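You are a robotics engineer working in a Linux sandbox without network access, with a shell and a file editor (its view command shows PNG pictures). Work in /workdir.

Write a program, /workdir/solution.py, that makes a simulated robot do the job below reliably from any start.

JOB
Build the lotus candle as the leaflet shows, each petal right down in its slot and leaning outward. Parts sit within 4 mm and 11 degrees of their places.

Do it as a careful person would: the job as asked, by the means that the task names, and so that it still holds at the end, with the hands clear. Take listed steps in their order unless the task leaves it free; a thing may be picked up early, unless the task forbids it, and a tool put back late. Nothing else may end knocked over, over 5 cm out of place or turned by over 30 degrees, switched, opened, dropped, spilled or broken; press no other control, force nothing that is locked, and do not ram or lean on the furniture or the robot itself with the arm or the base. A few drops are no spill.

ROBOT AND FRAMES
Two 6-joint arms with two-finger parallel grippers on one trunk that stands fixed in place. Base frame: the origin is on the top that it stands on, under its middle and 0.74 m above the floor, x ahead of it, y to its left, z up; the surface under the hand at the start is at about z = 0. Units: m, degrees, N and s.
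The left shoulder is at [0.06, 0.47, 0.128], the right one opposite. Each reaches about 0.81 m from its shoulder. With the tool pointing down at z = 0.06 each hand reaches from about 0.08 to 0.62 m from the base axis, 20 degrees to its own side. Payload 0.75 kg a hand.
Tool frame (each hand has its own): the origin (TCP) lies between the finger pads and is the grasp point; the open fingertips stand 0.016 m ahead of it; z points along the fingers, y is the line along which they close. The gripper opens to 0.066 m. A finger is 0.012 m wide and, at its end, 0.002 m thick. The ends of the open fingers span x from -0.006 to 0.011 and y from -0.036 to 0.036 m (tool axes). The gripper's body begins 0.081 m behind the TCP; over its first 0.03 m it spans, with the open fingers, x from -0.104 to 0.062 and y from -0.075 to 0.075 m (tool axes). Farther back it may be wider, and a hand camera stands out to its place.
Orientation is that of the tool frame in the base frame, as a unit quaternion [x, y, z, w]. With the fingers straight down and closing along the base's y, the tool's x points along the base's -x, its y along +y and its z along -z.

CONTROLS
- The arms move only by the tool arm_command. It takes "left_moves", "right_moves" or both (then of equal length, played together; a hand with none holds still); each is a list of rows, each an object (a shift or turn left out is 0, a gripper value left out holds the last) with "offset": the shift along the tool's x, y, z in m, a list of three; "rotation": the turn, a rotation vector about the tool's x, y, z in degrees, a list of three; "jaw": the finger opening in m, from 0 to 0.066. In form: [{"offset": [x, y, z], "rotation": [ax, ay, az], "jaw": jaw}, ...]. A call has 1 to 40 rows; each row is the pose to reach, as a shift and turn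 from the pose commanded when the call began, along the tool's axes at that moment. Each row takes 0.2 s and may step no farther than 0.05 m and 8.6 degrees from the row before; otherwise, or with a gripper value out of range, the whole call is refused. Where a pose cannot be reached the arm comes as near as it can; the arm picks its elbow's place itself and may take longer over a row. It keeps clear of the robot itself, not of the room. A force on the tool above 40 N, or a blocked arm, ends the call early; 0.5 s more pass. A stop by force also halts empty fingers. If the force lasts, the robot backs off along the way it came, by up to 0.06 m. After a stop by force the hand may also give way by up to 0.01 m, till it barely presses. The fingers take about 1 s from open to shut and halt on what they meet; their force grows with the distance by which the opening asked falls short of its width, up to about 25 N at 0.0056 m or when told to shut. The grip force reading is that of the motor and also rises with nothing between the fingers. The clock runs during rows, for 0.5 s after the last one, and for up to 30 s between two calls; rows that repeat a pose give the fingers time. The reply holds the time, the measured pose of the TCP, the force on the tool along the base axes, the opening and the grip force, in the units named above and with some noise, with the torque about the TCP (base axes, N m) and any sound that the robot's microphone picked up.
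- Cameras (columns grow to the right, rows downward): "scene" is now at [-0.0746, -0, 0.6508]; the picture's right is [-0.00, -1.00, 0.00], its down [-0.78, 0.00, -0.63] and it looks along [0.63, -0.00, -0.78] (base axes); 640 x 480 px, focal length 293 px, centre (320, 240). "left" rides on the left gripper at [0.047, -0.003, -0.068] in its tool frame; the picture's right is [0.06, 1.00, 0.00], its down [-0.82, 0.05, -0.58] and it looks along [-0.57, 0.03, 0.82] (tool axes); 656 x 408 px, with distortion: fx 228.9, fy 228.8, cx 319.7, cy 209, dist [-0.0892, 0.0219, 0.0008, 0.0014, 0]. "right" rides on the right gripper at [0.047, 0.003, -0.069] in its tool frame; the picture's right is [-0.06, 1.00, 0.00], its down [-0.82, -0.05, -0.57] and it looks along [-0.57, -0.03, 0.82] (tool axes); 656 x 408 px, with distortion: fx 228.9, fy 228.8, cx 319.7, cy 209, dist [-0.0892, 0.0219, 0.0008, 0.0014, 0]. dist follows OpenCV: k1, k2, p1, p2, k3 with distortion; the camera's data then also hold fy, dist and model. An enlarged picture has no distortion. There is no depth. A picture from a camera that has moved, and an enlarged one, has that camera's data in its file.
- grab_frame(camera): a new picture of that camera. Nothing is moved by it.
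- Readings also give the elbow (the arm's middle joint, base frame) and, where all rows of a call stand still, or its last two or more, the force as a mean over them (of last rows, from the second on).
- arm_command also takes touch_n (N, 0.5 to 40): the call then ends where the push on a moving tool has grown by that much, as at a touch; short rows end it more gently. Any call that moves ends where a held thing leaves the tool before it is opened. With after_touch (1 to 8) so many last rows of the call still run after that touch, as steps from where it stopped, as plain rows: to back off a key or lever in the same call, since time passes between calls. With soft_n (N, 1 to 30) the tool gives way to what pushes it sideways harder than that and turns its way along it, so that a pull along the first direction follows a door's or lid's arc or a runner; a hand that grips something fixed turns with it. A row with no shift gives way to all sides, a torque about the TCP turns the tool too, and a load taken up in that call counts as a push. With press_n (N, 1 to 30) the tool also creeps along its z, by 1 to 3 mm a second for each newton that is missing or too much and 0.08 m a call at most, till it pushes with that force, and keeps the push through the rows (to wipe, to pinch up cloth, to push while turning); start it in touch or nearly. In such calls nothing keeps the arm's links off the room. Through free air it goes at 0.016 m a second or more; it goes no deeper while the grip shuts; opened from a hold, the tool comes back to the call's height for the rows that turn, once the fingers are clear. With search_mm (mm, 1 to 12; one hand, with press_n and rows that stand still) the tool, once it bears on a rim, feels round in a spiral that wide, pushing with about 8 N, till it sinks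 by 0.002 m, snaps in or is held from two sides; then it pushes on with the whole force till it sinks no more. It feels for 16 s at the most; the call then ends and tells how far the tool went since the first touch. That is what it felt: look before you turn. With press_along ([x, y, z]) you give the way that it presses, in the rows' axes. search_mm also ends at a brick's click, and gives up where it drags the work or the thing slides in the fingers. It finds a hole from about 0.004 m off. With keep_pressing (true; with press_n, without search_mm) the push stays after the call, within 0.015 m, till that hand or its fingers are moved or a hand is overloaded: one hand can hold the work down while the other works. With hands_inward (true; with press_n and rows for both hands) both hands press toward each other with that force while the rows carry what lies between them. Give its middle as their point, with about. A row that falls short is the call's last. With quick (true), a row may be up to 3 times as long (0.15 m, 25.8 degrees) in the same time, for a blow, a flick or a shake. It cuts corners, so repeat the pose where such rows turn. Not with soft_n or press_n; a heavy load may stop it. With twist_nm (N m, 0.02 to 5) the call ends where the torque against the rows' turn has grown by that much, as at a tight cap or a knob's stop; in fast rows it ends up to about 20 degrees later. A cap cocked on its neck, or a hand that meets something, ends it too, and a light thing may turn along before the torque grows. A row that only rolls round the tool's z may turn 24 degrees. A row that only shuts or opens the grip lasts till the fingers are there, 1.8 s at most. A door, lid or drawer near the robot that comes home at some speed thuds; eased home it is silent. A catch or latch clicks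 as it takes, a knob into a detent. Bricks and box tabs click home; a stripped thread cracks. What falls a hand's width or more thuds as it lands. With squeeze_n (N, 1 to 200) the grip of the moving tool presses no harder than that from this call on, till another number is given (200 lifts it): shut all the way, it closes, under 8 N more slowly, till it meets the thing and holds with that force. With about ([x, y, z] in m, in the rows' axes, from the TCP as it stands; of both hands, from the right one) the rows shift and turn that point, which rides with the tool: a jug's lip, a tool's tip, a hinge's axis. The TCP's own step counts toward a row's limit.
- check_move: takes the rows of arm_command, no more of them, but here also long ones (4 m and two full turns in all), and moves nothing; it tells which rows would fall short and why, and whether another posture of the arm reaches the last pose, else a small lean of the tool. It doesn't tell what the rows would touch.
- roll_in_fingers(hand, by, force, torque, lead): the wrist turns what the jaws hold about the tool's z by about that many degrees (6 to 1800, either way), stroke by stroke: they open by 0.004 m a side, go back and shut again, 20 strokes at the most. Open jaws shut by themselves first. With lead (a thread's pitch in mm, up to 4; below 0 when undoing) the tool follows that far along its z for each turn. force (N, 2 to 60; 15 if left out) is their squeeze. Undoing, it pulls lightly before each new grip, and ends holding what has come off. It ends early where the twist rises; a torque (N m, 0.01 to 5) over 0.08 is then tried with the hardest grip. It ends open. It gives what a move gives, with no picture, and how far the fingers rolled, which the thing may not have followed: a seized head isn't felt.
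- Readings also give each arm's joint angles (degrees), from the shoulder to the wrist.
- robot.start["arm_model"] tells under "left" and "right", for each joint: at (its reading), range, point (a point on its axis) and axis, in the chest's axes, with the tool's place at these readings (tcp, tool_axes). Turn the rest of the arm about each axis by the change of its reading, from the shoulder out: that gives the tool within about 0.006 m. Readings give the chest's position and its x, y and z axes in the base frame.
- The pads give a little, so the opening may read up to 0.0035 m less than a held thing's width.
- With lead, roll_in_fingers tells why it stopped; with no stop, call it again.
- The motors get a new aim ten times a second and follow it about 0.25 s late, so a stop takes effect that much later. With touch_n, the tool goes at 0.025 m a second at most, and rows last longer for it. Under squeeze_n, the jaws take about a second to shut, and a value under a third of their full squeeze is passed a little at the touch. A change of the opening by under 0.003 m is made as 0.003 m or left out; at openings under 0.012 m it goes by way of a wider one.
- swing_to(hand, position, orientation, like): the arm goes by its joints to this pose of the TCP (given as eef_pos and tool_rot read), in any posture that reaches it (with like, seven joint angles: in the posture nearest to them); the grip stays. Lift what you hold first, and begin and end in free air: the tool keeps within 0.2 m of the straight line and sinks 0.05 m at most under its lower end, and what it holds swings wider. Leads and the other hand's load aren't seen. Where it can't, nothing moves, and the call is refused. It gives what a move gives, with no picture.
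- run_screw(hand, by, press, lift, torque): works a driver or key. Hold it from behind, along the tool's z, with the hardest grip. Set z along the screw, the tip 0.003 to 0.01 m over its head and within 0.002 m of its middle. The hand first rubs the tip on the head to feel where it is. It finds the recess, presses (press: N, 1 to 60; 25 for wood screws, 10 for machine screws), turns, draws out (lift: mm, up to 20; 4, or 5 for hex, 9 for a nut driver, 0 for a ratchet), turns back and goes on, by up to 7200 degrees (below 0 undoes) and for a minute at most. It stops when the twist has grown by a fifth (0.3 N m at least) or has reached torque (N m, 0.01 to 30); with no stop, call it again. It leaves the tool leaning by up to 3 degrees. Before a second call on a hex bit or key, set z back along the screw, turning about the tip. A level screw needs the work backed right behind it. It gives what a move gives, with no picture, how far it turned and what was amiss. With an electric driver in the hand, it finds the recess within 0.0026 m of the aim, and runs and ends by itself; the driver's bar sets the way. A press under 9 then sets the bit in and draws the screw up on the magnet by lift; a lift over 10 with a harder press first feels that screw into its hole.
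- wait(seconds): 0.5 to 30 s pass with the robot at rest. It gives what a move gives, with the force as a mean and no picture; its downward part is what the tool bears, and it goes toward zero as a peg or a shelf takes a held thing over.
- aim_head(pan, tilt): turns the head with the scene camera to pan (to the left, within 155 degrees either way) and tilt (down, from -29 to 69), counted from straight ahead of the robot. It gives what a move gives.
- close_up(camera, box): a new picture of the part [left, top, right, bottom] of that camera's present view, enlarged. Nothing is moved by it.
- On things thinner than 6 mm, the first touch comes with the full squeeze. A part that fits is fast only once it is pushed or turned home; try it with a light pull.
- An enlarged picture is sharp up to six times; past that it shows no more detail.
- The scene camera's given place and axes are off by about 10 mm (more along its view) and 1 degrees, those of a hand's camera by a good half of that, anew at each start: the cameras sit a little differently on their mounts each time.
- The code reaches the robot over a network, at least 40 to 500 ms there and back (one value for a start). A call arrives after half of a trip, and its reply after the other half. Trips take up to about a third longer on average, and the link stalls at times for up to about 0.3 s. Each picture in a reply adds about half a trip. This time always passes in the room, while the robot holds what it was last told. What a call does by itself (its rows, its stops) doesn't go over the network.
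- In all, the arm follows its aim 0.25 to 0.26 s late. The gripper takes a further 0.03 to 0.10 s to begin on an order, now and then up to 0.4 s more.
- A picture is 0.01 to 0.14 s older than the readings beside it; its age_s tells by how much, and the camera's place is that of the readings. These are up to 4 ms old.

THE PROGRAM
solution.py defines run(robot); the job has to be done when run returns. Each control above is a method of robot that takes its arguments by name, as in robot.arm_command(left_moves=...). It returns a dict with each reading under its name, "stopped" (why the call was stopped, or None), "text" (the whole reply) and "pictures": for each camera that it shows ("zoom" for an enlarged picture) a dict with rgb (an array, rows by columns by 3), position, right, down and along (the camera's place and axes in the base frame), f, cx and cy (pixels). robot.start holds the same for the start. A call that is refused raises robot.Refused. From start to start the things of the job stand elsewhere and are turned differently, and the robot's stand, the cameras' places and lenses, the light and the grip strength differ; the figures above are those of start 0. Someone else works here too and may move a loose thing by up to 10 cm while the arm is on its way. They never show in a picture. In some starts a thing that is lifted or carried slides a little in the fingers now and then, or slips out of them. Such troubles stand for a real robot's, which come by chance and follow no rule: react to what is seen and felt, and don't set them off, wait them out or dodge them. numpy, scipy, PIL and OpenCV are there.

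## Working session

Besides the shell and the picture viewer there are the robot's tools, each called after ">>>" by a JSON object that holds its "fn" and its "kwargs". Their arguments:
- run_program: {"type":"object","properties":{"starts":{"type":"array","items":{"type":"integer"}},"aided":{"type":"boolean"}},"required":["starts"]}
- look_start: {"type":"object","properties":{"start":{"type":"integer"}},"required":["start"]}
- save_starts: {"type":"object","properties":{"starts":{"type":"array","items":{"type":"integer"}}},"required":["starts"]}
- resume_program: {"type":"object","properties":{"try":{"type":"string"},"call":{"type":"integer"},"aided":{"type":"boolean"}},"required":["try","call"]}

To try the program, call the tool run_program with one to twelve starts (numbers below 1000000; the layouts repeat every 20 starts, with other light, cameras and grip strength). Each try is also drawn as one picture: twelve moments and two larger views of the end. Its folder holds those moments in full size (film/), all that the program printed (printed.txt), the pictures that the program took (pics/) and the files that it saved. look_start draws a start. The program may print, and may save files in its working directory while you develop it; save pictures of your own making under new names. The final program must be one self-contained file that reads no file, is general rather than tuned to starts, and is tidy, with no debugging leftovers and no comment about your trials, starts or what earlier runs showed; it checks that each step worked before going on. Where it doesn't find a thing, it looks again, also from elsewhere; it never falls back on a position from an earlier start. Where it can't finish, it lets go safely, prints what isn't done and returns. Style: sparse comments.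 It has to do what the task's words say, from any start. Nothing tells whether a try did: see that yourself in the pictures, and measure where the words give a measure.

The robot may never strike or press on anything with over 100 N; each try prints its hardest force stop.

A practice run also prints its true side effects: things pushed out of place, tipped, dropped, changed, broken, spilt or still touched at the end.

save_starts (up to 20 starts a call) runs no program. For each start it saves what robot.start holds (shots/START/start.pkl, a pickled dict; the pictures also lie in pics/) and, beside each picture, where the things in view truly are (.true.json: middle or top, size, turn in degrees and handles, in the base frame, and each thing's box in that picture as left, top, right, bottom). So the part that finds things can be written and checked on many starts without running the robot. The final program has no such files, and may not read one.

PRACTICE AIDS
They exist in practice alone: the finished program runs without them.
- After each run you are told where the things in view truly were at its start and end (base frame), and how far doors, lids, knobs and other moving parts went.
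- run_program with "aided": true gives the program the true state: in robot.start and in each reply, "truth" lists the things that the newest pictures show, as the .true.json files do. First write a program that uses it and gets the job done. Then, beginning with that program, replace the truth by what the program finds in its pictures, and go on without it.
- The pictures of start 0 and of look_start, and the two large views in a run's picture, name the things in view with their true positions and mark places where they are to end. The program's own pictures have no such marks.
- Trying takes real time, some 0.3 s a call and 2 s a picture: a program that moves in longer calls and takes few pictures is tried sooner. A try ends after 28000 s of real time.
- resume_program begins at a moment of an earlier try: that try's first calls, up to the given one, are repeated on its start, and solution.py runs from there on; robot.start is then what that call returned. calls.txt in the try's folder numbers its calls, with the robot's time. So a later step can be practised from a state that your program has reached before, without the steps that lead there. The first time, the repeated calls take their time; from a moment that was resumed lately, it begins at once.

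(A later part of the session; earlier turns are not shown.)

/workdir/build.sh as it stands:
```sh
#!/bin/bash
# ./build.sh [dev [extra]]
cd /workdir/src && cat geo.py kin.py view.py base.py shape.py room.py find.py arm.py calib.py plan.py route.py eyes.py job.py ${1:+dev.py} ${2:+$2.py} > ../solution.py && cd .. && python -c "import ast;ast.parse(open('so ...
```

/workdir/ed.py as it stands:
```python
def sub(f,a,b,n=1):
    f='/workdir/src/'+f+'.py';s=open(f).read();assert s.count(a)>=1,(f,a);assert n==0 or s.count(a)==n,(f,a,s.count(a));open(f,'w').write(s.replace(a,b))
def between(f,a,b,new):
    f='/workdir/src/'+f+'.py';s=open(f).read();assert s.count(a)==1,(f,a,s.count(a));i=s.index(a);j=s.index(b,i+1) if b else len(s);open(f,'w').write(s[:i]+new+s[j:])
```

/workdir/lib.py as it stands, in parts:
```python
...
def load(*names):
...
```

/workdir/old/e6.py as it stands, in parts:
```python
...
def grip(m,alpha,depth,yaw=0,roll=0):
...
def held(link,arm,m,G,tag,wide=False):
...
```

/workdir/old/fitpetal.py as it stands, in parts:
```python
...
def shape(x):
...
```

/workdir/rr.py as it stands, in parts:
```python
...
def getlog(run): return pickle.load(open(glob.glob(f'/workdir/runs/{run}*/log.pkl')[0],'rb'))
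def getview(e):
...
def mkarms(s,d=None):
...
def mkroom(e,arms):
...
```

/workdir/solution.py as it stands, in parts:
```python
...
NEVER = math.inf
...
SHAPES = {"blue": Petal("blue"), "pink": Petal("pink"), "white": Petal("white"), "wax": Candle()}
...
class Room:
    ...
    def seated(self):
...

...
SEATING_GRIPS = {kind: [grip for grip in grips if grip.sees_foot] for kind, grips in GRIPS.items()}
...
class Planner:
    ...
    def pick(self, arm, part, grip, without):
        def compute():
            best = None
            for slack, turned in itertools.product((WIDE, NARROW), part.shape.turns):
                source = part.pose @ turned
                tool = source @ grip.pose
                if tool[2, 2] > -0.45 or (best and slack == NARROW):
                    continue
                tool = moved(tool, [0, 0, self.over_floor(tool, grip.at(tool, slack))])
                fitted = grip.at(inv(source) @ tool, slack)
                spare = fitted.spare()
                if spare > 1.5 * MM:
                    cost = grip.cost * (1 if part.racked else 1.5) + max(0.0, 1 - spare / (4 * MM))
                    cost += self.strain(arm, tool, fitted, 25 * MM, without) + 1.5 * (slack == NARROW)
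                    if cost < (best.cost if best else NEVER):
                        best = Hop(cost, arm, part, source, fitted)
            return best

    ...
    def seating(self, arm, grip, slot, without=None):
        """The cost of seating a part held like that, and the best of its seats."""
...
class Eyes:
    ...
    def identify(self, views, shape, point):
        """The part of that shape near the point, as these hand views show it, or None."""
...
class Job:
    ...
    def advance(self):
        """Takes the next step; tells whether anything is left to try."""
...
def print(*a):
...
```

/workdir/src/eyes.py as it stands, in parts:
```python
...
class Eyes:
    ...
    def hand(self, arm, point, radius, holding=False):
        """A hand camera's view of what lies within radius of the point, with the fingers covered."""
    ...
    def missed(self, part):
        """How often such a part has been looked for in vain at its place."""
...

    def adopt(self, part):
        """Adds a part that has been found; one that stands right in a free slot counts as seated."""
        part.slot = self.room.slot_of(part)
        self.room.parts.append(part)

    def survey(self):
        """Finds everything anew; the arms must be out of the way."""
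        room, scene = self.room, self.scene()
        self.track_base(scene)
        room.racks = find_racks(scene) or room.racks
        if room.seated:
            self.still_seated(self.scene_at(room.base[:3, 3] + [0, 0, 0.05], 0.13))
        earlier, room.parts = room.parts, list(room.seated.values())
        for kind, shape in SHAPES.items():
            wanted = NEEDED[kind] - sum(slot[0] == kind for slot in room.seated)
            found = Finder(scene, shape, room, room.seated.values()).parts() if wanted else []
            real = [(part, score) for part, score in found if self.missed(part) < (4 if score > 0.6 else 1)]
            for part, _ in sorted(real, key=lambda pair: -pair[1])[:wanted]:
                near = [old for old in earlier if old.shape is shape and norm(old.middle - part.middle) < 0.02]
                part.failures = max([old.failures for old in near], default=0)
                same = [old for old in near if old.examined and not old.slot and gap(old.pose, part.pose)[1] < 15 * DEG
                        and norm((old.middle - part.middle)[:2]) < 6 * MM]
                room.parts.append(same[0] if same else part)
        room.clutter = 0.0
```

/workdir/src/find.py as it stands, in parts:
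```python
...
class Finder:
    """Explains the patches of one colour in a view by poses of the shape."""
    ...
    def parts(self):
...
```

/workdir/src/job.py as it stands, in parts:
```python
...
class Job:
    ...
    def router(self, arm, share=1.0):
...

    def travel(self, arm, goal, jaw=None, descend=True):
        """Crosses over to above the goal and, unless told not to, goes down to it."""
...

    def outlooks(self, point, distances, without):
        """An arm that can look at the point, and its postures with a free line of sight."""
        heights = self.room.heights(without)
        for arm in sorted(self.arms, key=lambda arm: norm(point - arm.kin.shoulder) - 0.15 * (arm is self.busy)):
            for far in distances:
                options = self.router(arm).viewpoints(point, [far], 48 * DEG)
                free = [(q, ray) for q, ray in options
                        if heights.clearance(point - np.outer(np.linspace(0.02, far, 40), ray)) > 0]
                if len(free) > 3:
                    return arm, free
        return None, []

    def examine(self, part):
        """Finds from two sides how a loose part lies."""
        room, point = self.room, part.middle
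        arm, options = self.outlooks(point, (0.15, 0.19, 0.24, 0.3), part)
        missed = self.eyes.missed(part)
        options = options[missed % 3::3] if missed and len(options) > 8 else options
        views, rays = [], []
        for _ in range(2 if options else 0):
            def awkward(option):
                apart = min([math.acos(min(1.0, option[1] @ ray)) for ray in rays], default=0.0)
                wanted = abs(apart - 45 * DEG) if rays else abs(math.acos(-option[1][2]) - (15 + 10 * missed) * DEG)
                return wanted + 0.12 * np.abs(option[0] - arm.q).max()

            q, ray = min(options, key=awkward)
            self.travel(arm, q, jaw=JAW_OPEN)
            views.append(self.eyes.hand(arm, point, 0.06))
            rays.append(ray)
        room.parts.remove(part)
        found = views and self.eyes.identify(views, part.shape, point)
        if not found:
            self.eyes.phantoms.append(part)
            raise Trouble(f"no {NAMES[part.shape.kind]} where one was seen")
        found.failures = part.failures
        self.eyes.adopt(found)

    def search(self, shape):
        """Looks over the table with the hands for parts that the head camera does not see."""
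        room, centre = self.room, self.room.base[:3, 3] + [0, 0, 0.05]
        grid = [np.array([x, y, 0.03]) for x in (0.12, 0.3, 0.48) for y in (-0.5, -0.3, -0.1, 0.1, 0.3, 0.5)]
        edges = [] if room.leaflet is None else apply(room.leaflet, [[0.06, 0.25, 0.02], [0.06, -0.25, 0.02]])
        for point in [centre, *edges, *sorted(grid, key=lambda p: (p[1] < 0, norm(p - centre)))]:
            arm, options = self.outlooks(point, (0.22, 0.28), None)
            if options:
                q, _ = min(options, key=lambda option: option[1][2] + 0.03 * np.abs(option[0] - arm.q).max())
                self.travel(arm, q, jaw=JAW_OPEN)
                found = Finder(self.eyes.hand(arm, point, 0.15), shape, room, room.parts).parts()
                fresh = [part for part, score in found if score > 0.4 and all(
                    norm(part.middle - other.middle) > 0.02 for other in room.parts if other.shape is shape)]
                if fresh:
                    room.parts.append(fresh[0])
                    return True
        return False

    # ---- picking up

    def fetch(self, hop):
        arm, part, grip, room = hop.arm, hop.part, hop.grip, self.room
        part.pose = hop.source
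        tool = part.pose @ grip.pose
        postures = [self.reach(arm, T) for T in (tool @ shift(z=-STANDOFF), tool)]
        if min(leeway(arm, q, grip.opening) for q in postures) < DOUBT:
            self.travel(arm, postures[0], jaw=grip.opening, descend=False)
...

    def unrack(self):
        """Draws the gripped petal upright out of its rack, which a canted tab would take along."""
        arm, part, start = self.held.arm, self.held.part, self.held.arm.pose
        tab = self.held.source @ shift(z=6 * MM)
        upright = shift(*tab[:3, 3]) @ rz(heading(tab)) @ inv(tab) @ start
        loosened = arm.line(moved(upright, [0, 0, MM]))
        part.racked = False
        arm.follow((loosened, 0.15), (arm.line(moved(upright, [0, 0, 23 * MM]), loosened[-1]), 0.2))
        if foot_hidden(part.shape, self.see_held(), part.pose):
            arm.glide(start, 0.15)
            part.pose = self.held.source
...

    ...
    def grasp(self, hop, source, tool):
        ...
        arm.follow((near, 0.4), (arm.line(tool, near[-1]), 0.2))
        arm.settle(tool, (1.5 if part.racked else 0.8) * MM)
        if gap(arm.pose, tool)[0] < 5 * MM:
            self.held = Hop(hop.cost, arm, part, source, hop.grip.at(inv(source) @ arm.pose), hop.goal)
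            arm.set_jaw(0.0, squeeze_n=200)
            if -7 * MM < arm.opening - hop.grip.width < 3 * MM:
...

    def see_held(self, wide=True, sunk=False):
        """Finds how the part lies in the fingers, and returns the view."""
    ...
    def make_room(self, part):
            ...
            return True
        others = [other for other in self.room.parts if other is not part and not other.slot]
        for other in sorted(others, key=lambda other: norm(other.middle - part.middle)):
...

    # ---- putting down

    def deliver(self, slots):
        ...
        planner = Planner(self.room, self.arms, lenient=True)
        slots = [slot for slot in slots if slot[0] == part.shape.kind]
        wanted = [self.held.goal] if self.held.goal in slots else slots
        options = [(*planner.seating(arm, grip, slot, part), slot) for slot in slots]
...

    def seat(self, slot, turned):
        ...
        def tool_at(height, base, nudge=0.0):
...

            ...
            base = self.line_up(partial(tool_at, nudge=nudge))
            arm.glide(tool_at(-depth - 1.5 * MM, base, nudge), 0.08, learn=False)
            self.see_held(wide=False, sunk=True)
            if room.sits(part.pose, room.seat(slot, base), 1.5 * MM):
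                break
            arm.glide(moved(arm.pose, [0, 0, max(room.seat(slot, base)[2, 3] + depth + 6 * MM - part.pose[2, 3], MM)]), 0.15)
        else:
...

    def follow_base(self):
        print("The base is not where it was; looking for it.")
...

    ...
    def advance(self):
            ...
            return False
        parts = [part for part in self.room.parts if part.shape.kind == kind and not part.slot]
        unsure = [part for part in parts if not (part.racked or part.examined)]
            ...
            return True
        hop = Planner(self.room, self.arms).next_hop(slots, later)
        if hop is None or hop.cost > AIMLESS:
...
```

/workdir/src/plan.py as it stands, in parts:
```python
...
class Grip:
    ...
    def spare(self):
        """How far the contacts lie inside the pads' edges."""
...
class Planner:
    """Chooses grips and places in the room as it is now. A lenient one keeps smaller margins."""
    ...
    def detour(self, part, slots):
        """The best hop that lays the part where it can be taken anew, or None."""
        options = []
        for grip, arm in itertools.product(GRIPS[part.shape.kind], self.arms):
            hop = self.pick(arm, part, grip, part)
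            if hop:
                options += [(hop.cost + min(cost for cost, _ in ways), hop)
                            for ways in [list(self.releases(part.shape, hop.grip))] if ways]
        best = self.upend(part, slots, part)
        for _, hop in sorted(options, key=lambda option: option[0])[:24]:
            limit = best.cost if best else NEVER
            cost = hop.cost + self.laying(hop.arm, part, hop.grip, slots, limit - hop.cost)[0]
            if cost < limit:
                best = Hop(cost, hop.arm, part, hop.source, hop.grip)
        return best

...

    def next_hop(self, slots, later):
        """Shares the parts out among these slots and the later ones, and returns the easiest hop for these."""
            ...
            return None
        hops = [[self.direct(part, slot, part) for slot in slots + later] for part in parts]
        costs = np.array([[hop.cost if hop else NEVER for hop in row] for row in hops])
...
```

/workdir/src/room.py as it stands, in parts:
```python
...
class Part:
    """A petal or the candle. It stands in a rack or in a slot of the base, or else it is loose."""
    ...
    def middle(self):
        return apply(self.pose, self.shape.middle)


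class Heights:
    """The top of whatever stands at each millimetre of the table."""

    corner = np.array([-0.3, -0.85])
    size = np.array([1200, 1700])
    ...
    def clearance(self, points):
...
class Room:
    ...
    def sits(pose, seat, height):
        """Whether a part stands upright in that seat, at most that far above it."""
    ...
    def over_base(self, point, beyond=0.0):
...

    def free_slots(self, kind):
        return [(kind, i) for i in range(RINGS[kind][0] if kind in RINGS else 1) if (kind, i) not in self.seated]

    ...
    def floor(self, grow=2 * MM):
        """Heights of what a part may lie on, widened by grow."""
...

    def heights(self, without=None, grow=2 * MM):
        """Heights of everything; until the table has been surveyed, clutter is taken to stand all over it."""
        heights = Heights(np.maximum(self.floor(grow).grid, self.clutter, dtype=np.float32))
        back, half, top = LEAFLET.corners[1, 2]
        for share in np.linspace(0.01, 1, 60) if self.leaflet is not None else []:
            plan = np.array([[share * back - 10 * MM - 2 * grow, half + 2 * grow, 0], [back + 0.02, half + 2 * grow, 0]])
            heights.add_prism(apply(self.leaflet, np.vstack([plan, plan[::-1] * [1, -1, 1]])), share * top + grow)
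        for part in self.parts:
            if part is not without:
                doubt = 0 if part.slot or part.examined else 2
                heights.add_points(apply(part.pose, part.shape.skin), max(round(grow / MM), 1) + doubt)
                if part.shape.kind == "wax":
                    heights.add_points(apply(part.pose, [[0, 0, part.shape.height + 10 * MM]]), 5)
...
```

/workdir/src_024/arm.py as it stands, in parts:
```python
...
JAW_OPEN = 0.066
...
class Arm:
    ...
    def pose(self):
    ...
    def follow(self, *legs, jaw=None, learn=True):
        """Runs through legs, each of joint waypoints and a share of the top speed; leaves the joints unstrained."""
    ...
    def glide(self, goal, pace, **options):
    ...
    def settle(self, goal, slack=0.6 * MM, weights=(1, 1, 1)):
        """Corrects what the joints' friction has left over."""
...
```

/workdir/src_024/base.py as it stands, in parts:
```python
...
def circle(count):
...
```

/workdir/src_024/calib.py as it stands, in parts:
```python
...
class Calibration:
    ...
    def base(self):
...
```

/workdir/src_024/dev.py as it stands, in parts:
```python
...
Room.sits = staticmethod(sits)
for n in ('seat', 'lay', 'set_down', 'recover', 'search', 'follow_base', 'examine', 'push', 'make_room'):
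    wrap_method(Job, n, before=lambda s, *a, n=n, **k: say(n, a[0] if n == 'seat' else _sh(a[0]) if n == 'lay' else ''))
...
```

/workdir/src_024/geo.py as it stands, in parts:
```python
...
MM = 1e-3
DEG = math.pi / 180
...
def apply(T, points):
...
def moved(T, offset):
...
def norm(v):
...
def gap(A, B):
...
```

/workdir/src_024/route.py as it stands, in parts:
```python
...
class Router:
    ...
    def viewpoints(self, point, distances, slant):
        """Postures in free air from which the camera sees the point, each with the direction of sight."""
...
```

View /workdir/v/a.png

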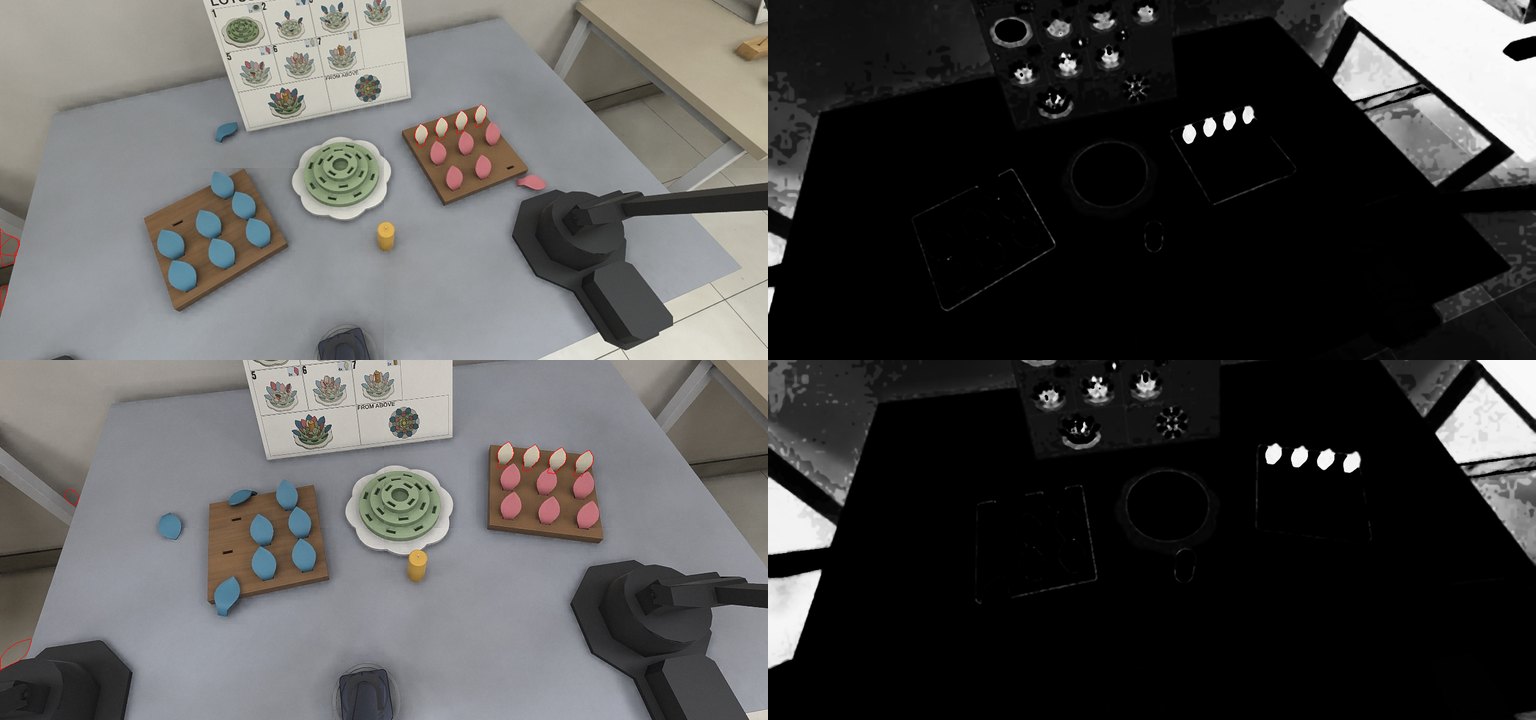

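```bash
cd /workdir && python - <<'E'
from ed import *
# 1. lower onto the table for thin grips
sub('job','''        arm.settle(tool, (1.5 if part.racked else 0.8) * MM)
''','''        arm.settle(tool, (1.5 if part.racked else 0.8) * MM)
        if hop.grip.spare() < 2.5 * MM:
            arm.glide(moved(tool, [0, 0, -1.5 * MM]), 0.1, learn=False)
''')
# 2. push home
sub('job','''            arm.glide(tool_at(-depth - 1.5 * MM, base, nudge), 0.08, learn=False)
            self.see_held(wide=False, sunk=True)
            if room.sits(part.pose, room.seat(slot, base), 1.5 * MM):
                break
''','''            if self.push_home(partial(tool_at, base=base, nudge=nudge), room.seat(slot, base)):
                break
''')
sub('job','''    def follow_base(self):''','''    def push_home(self, tool_at, seat):
        """Lowers the part into its slot, straightening it if it binds on the way; tells whether it is home."""
        arm, part = self.held.arm, self.held.part
        for beyond in (1.5 * MM, 2.5 * MM, 3.5 * MM):
            arm.glide(tool_at(-part.shape.depth - beyond), 0.08, learn=False)
            self.see_held(wide=False, sunk=True)
            if self.room.sits(part.pose, seat, 1.5 * MM):
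                return True
            if part.pose[2, 3] - seat[2, 3] > part.shape.depth - 5 * MM:
                break
        return False

    def follow_base(self):''')
# 3. outlooks
between('job','''    def outlooks(self''','''    def examine(self''','''    def outlooks(self, point, distances, without):
        """An arm that can look at the point, and its postures with their lines of sight and how hidden the point is."""
        fixtures = self.room.fixtures()
        others = np.vstack([point] + [apply(part.pose, part.shape.cloud) for part in self.room.parts if part is not without])

        def hidden(ray):
            along = (point - others) @ ray
            return np.sum((along > 5 * MM) & (np.linalg.norm(np.cross(point - others, ray), axis=1) < 15 * MM)) / 100

        for arm in sorted(self.arms, key=lambda arm: norm(point - arm.kin.shoulder) - 0.15 * (arm is self.busy)):
            for far in distances:
                free = [(q, ray, hidden(ray)) for q, ray in self.router(arm).viewpoints(point, [far], 48 * DEG)
                        if fixtures.clearance(point - np.outer(np.linspace(0.02, far, 40), ray)) > 0]
                if len(free) > 3:
                    return arm, free
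        return None, []

''')
sub('job','''                return wanted + 0.12 * np.abs(option[0] - arm.q).max()

            q, ray = min(options, key=awkward)''','''                return wanted + 0.12 * np.abs(option[0] - arm.q).max() + 0.7 * option[2]

            q, ray, _ = min(options, key=awkward)''')
between('job','''    def search(self''','''    # ---- picking up''','''    def search(self, shape):
        """Looks with the hands for a part that the head camera does not see: in the flower, then all over the table."""
        room, centre = self.room, self.room.base[:3, 3] + [0, 0, 0.04]
        edges = [] if room.leaflet is None else list(apply(room.leaflet, [[0.06, 0.25, 0.02], [0.06, -0.25, 0.02]]))
        grid = [np.array([x, y, 0.03]) for x in (0.12, 0.3, 0.48) for y in (-0.5, -0.3, -0.1, 0.1, 0.3, 0.5)]
        sights = [(centre + 0.08 * way, 0.09, -way) for way in circle(6)]
        sights += [(point, 0.15, np.zeros(3)) for point in edges + sorted(grid, key=lambda p: (p[1] < 0, norm(p - centre)))]
        for point, radius, slant in [(centre, 0.12, np.zeros(3))] + sights:
            arm, options = self.outlooks(point, (0.22, 0.28), None)
            if options:
                q = min(options, key=lambda option: option[1] @ ([0, 0, 1] - slant) + 0.03 * np.abs(option[0] - arm.q).max())[0]
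                self.travel(arm, q, jaw=JAW_OPEN)
                for part, score in Finder(self.eyes.hand(arm, point, radius), shape, room, room.parts).parts():
                    if score > 0.45 and self.eyes.believes(part, score):
                        room.parts.append(part)
                        return True
        return False

''')
sub('eyes','''    def adopt(self''','''    def believes(self, part, score):
        return self.missed(part) < (4 if score > 0.6 else 1)

    def adopt(self''')
sub('eyes','''            real = [(part, score) for part, score in found if self.missed(part) < (4 if score > 0.6 else 1)]
            for part, _ in sorted(real, key=lambda pair: -pair[1])[:wanted]:
''','''            real = [part for part, score in sorted(found, key=lambda pair: -pair[1]) if self.believes(part, score)]
            unseen = [Part(shape, old.pose) for old in earlier if old.shape is shape and old.examined and not old.slot
                      and all(norm(old.middle - part.middle) > 0.02 for part in real)]
            for part in (real + unseen)[:wanted]:
''')
sub('eyes','''                same = [old for old in near if old.examined and not old.slot and gap(old.pose, part.pose)[1] < 15 * DEG
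                        and norm((old.middle - part.middle)[:2]) < 6 * MM]
''','''                same = [old for old in near if old.examined and not old.slot and part in real
                        and gap(old.pose, part.pose)[1] < 15 * DEG and norm((old.middle - part.middle)[:2]) < 6 * MM]
''')
between('room','''    def heights(self''','''        back, half, top''','''    def fixtures(self, grow=2 * MM):
        """Heights of the floor and the leaflet; until the table has been surveyed, clutter may stand all over it."""
        heights = Heights(np.maximum(self.floor(grow).grid, self.clutter, dtype=np.float32))
''')
sub('room','''share * top + grow)
        for part in self.parts:''','''share * top + grow)
        return heights

    def heights(self, without=None, grow=2 * MM):
        heights = self.fixtures(grow)
        for part in self.parts:''')
# strays
between('job','''        others = [other for other in self.room.parts if other is not part and not other.slot]''','''    # ---- putting down''','''        others = [other for other in self.room.parts if other is not part and norm(other.middle - part.middle) < 0.11]
        for other in sorted(others, key=lambda other: (bool(other.slot), nearness(part, other))):
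            slot, other.slot = other.slot, None
            hop = Planner(self.room, self.arms, lenient=True).detour(other, self.room.free_slots(other.shape.kind)[:1])
            other.slot = slot
            if hop:
                hop.tries = 2
                self.fetch(hop)
                return True
        return bool(push)

''')
E
grep -n "racked" src/job.py src/plan.py
```

```text
src/job.py:169:            part.racked = part.examined = False
src/job.py:173:        if norm(slip[:2]) > (6 if part.racked else 3.5) * MM or gap(part.pose, fit.pose)[1] > 8 * DEG:
src/job.py:181:            part.racked = part.examined = False
src/job.py:183:        if part.racked:
src/job.py:198:        part.racked = False
src/job.py:208:        return self.eyes.fit_part(self.eyes.hand(arm, part.middle, 0.042), part, prior, [6, 5] + CLOSE, part.racked)
src/job.py:214:        arm.settle(tool, (1.5 if part.racked else 0.8) * MM)
src/job.py:471:        unsure = [part for part in parts if not (part.racked or part.examined)]
src/plan.py:181:                    cost = grip.cost * (1 if part.racked else 1.5) + max(0.0, 1 - spare / (4 * MM), 3 - spare / (0.6 * MM))
```

```bash
cd /workdir && python - <<'E'
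from ed import *
between('job','''        others = [other for other in self.room.parts if other is not part and norm(''','''    # ---- putting down''','''        options = []
        for other in (other for other in self.room.parts if other is not part):
            far = np.linalg.norm(apply(other.pose, other.shape.cloud) - part.middle - [0, 0, 0.02], axis=1).min()
            slots = [other.slot] if other.slot else self.room.free_slots(other.shape.kind)[:1]
            hop = planner.detour(other, slots) if far < (0.04 if other.slot else 0.09) else None
            options += [(far + 0.002 * hop.cost + 0.05 * bool(other.slot), hop)] if hop else []
        if options:
            self.fetch(min(options, key=lambda option: option[0])[1])
            part.examined = False
        return bool(options or push)

''')
sub('eyes','''            unseen = [Part(shape, old.pose) for old in earlier if''','''            unseen = [old for old in earlier if''')
sub('eyes','''                same = [old for old in near if old.examined and not old.slot and part in real
                        and gap(old.pose, part.pose)[1] < 15 * DEG and norm((old.middle - part.middle)[:2]) < 6 * MM]
''','''                same = [old for old in near if old.examined and not old.slot and gap(old.pose, part.pose)[1] < 15 * DEG
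                        and norm((old.middle - part.middle)[:2]) < 6 * MM]
''')
sub('room','''        return apply(self.pose, self.shape.middle)

''','''        return apply(self.pose, self.shape.middle)

    @property
    def sunk(self):
        return self.racked or self.slot is not None

''')
sub('room','''        if part.racked:
            return pose''','''        if part.sunk:
            return pose''')
sub('room','''    def free_slots(self''','''    def strays(self, without=None):
        """The parts that lie loose on the base, topmost first."""
        loose = [part for part in self.parts if not part.sunk and part is not without and self.over_base(part.middle)]
        return sorted(loose, key=lambda part: -part.middle[2])

    def free_slots(self''')
sub('job','(6 if part.racked else 3.5)','(6 if part.sunk else 3.5)')
sub('job','''        if part.racked:
            self.unrack()''','''        if part.sunk:
            self.draw_out()''')
sub('job','''    def unrack(self):
        """Draws the gripped petal upright out of its rack, which a canted tab would take along."""''','''    def draw_out(self):
        """Draws the gripped petal upright out of its slot, since a canted tab would take the rack along."""''')
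sub('job','''        part.racked = False
        arm.follow((loosened''','''        part.racked, part.slot = False, None
        arm.follow((loosened''')
sub('job','CLOSE, part.racked)','CLOSE, part.sunk)')
sub('job','(1.5 if part.racked else 0.8)','(1.5 if part.sunk else 0.8)')
sub('plan','(1 if part.racked else 1.5)','(1 if part.sunk else 1.5)')
sub('job','''        slots = [slot for slot in slots if slot[0] == part.shape.kind]
''','''        slots = [slot for slot in slots if slot[0] == part.shape.kind and not self.room.strays(part)]
''')
between('job','''        parts = [part for part in self.room.parts if part.shape.kind == kind and not part.slot]''','''        unsure =''','''        parts = self.room.strays()[:1] or [part for part in self.room.parts if part.shape.kind == kind and not part.slot]
''')
sub('job','''next_hop(slots, later)''','''next_hop(parts, slots, later)''',2)
between('plan','''    def next_hop(self''','''        hops = [[self.direct''','''    def next_hop(self, parts, slots, later):
        """Shares the parts out among these slots and the later ones, and returns the easiest hop for these."""
        if not parts:
            return None
        if parts[0].shape.kind != slots[0][0]:
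            return self.detour(parts[0], self.room.free_slots(parts[0].shape.kind)[:1])
''')
sub('dev',"'push', 'make_room')","'push', 'make_room', 'upend')")
E
grep -n "known\[\|remember(" src/plan.py
```

```text
127:    def remember(self, key, compute):
129:            self.known[key] = compute()
130:        return self.known[key]
138:        return self.remember(("maps", without), compute)
187:        return self.remember(("pick", arm, part, grip), compute)
198:        return self.remember(("seat", arm, grip, slot), compute) if grip.sees_foot else (NEVER, None)
231:        return self.remember(("spots", without), compute)
239:        return self.remember(("lyings", shape, pitch, without), compute)
254:        return self.remember(("rests", part, pitch, tuple(slots)), compute)
323:                cost = self.remember(("upend", arm, grip, tuple(slots)),
```

```bash
cd /workdir && python - <<'E'
from ed import *
sub('plan','''        best = None
        for grip, arm in itertools.product(SEATING_GRIPS[slot[0]], self.arms):
            limit = best.cost if best else NEVER
            if grip.cost < limit and grip.cost + self.seating(arm, grip, slot)[0] < limit:
                hop = self.pick(arm, part, grip, without)
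                cost = hop.cost + self.seating(arm, grip, slot)[0] if hop else NEVER
''','''        best, gone = None, without if without and self.room.over_base(without.middle, 0.07) else None
        for grip, arm in itertools.product(SEATING_GRIPS[slot[0]], self.arms):
            limit = best.cost if best else NEVER
            if grip.cost < limit and grip.cost + self.seating(arm, grip, slot, gone)[0] < limit:
                hop = self.pick(arm, part, grip, without)
                cost = hop.cost + self.seating(arm, grip, slot, gone)[0] if hop else NEVER
''')
E
./build.sh dev && python -m pyflakes solution.py 2>/dev/null | head; cat > t31.py <<'E'
# offline smoke test of Job planning paths with a logged room
from rr import *
globals().update(load('geo','kin','view','base','shape','room','find','arm','calib','plan','route','eyes','job'))
d=getlog('024_start27');arms=mkarms(27,d)
vs=[getview(d['log'][n])[0] for n in(272,273)];room=mkroom(d['log'][272]['room'],arms);ey=Eyes(arms[0].link,room);room.parts=list(room.seated.values())
r=ey.identify(vs,SHAPES['white'],room.base[:3,3]+[.07,0,.04]);ey.adopt(r);print(room.strays())
j=Job.__new__(Job);j.room,j.arms,j.eyes,j.held,j.busy=room,arms,ey,None,None
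j.fetch=lambda hop:print('fetch',hop.part.shape.kind,hop.part.slot,hop.arm.side,hop.cost,hop.grip.pitch/DEG);j.push=lambda *a:print('push',a[-1])
j.surveyed='white';j.searches=0
t=time.time();print(j.advance(),time.time()-t)
t=time.time();a,o=j.outlooks(r.middle,(.15,.19),r);print(a.side,len(o),np.round(np.percentile([x[2] for x in o],[0,25,50,75,100]),2),time.time()-t)
E
python t31.py
```

```text
2732 solution.py
[<Part object at 0x7f719344bdd0>]
fetch pink ('pink', 0) right 13.733598375861565 -10.00000000000002
True 13.839673519134521
right 35 [0.08 0.16 0.24 0.43 1.97] 0.09999203681945801
```

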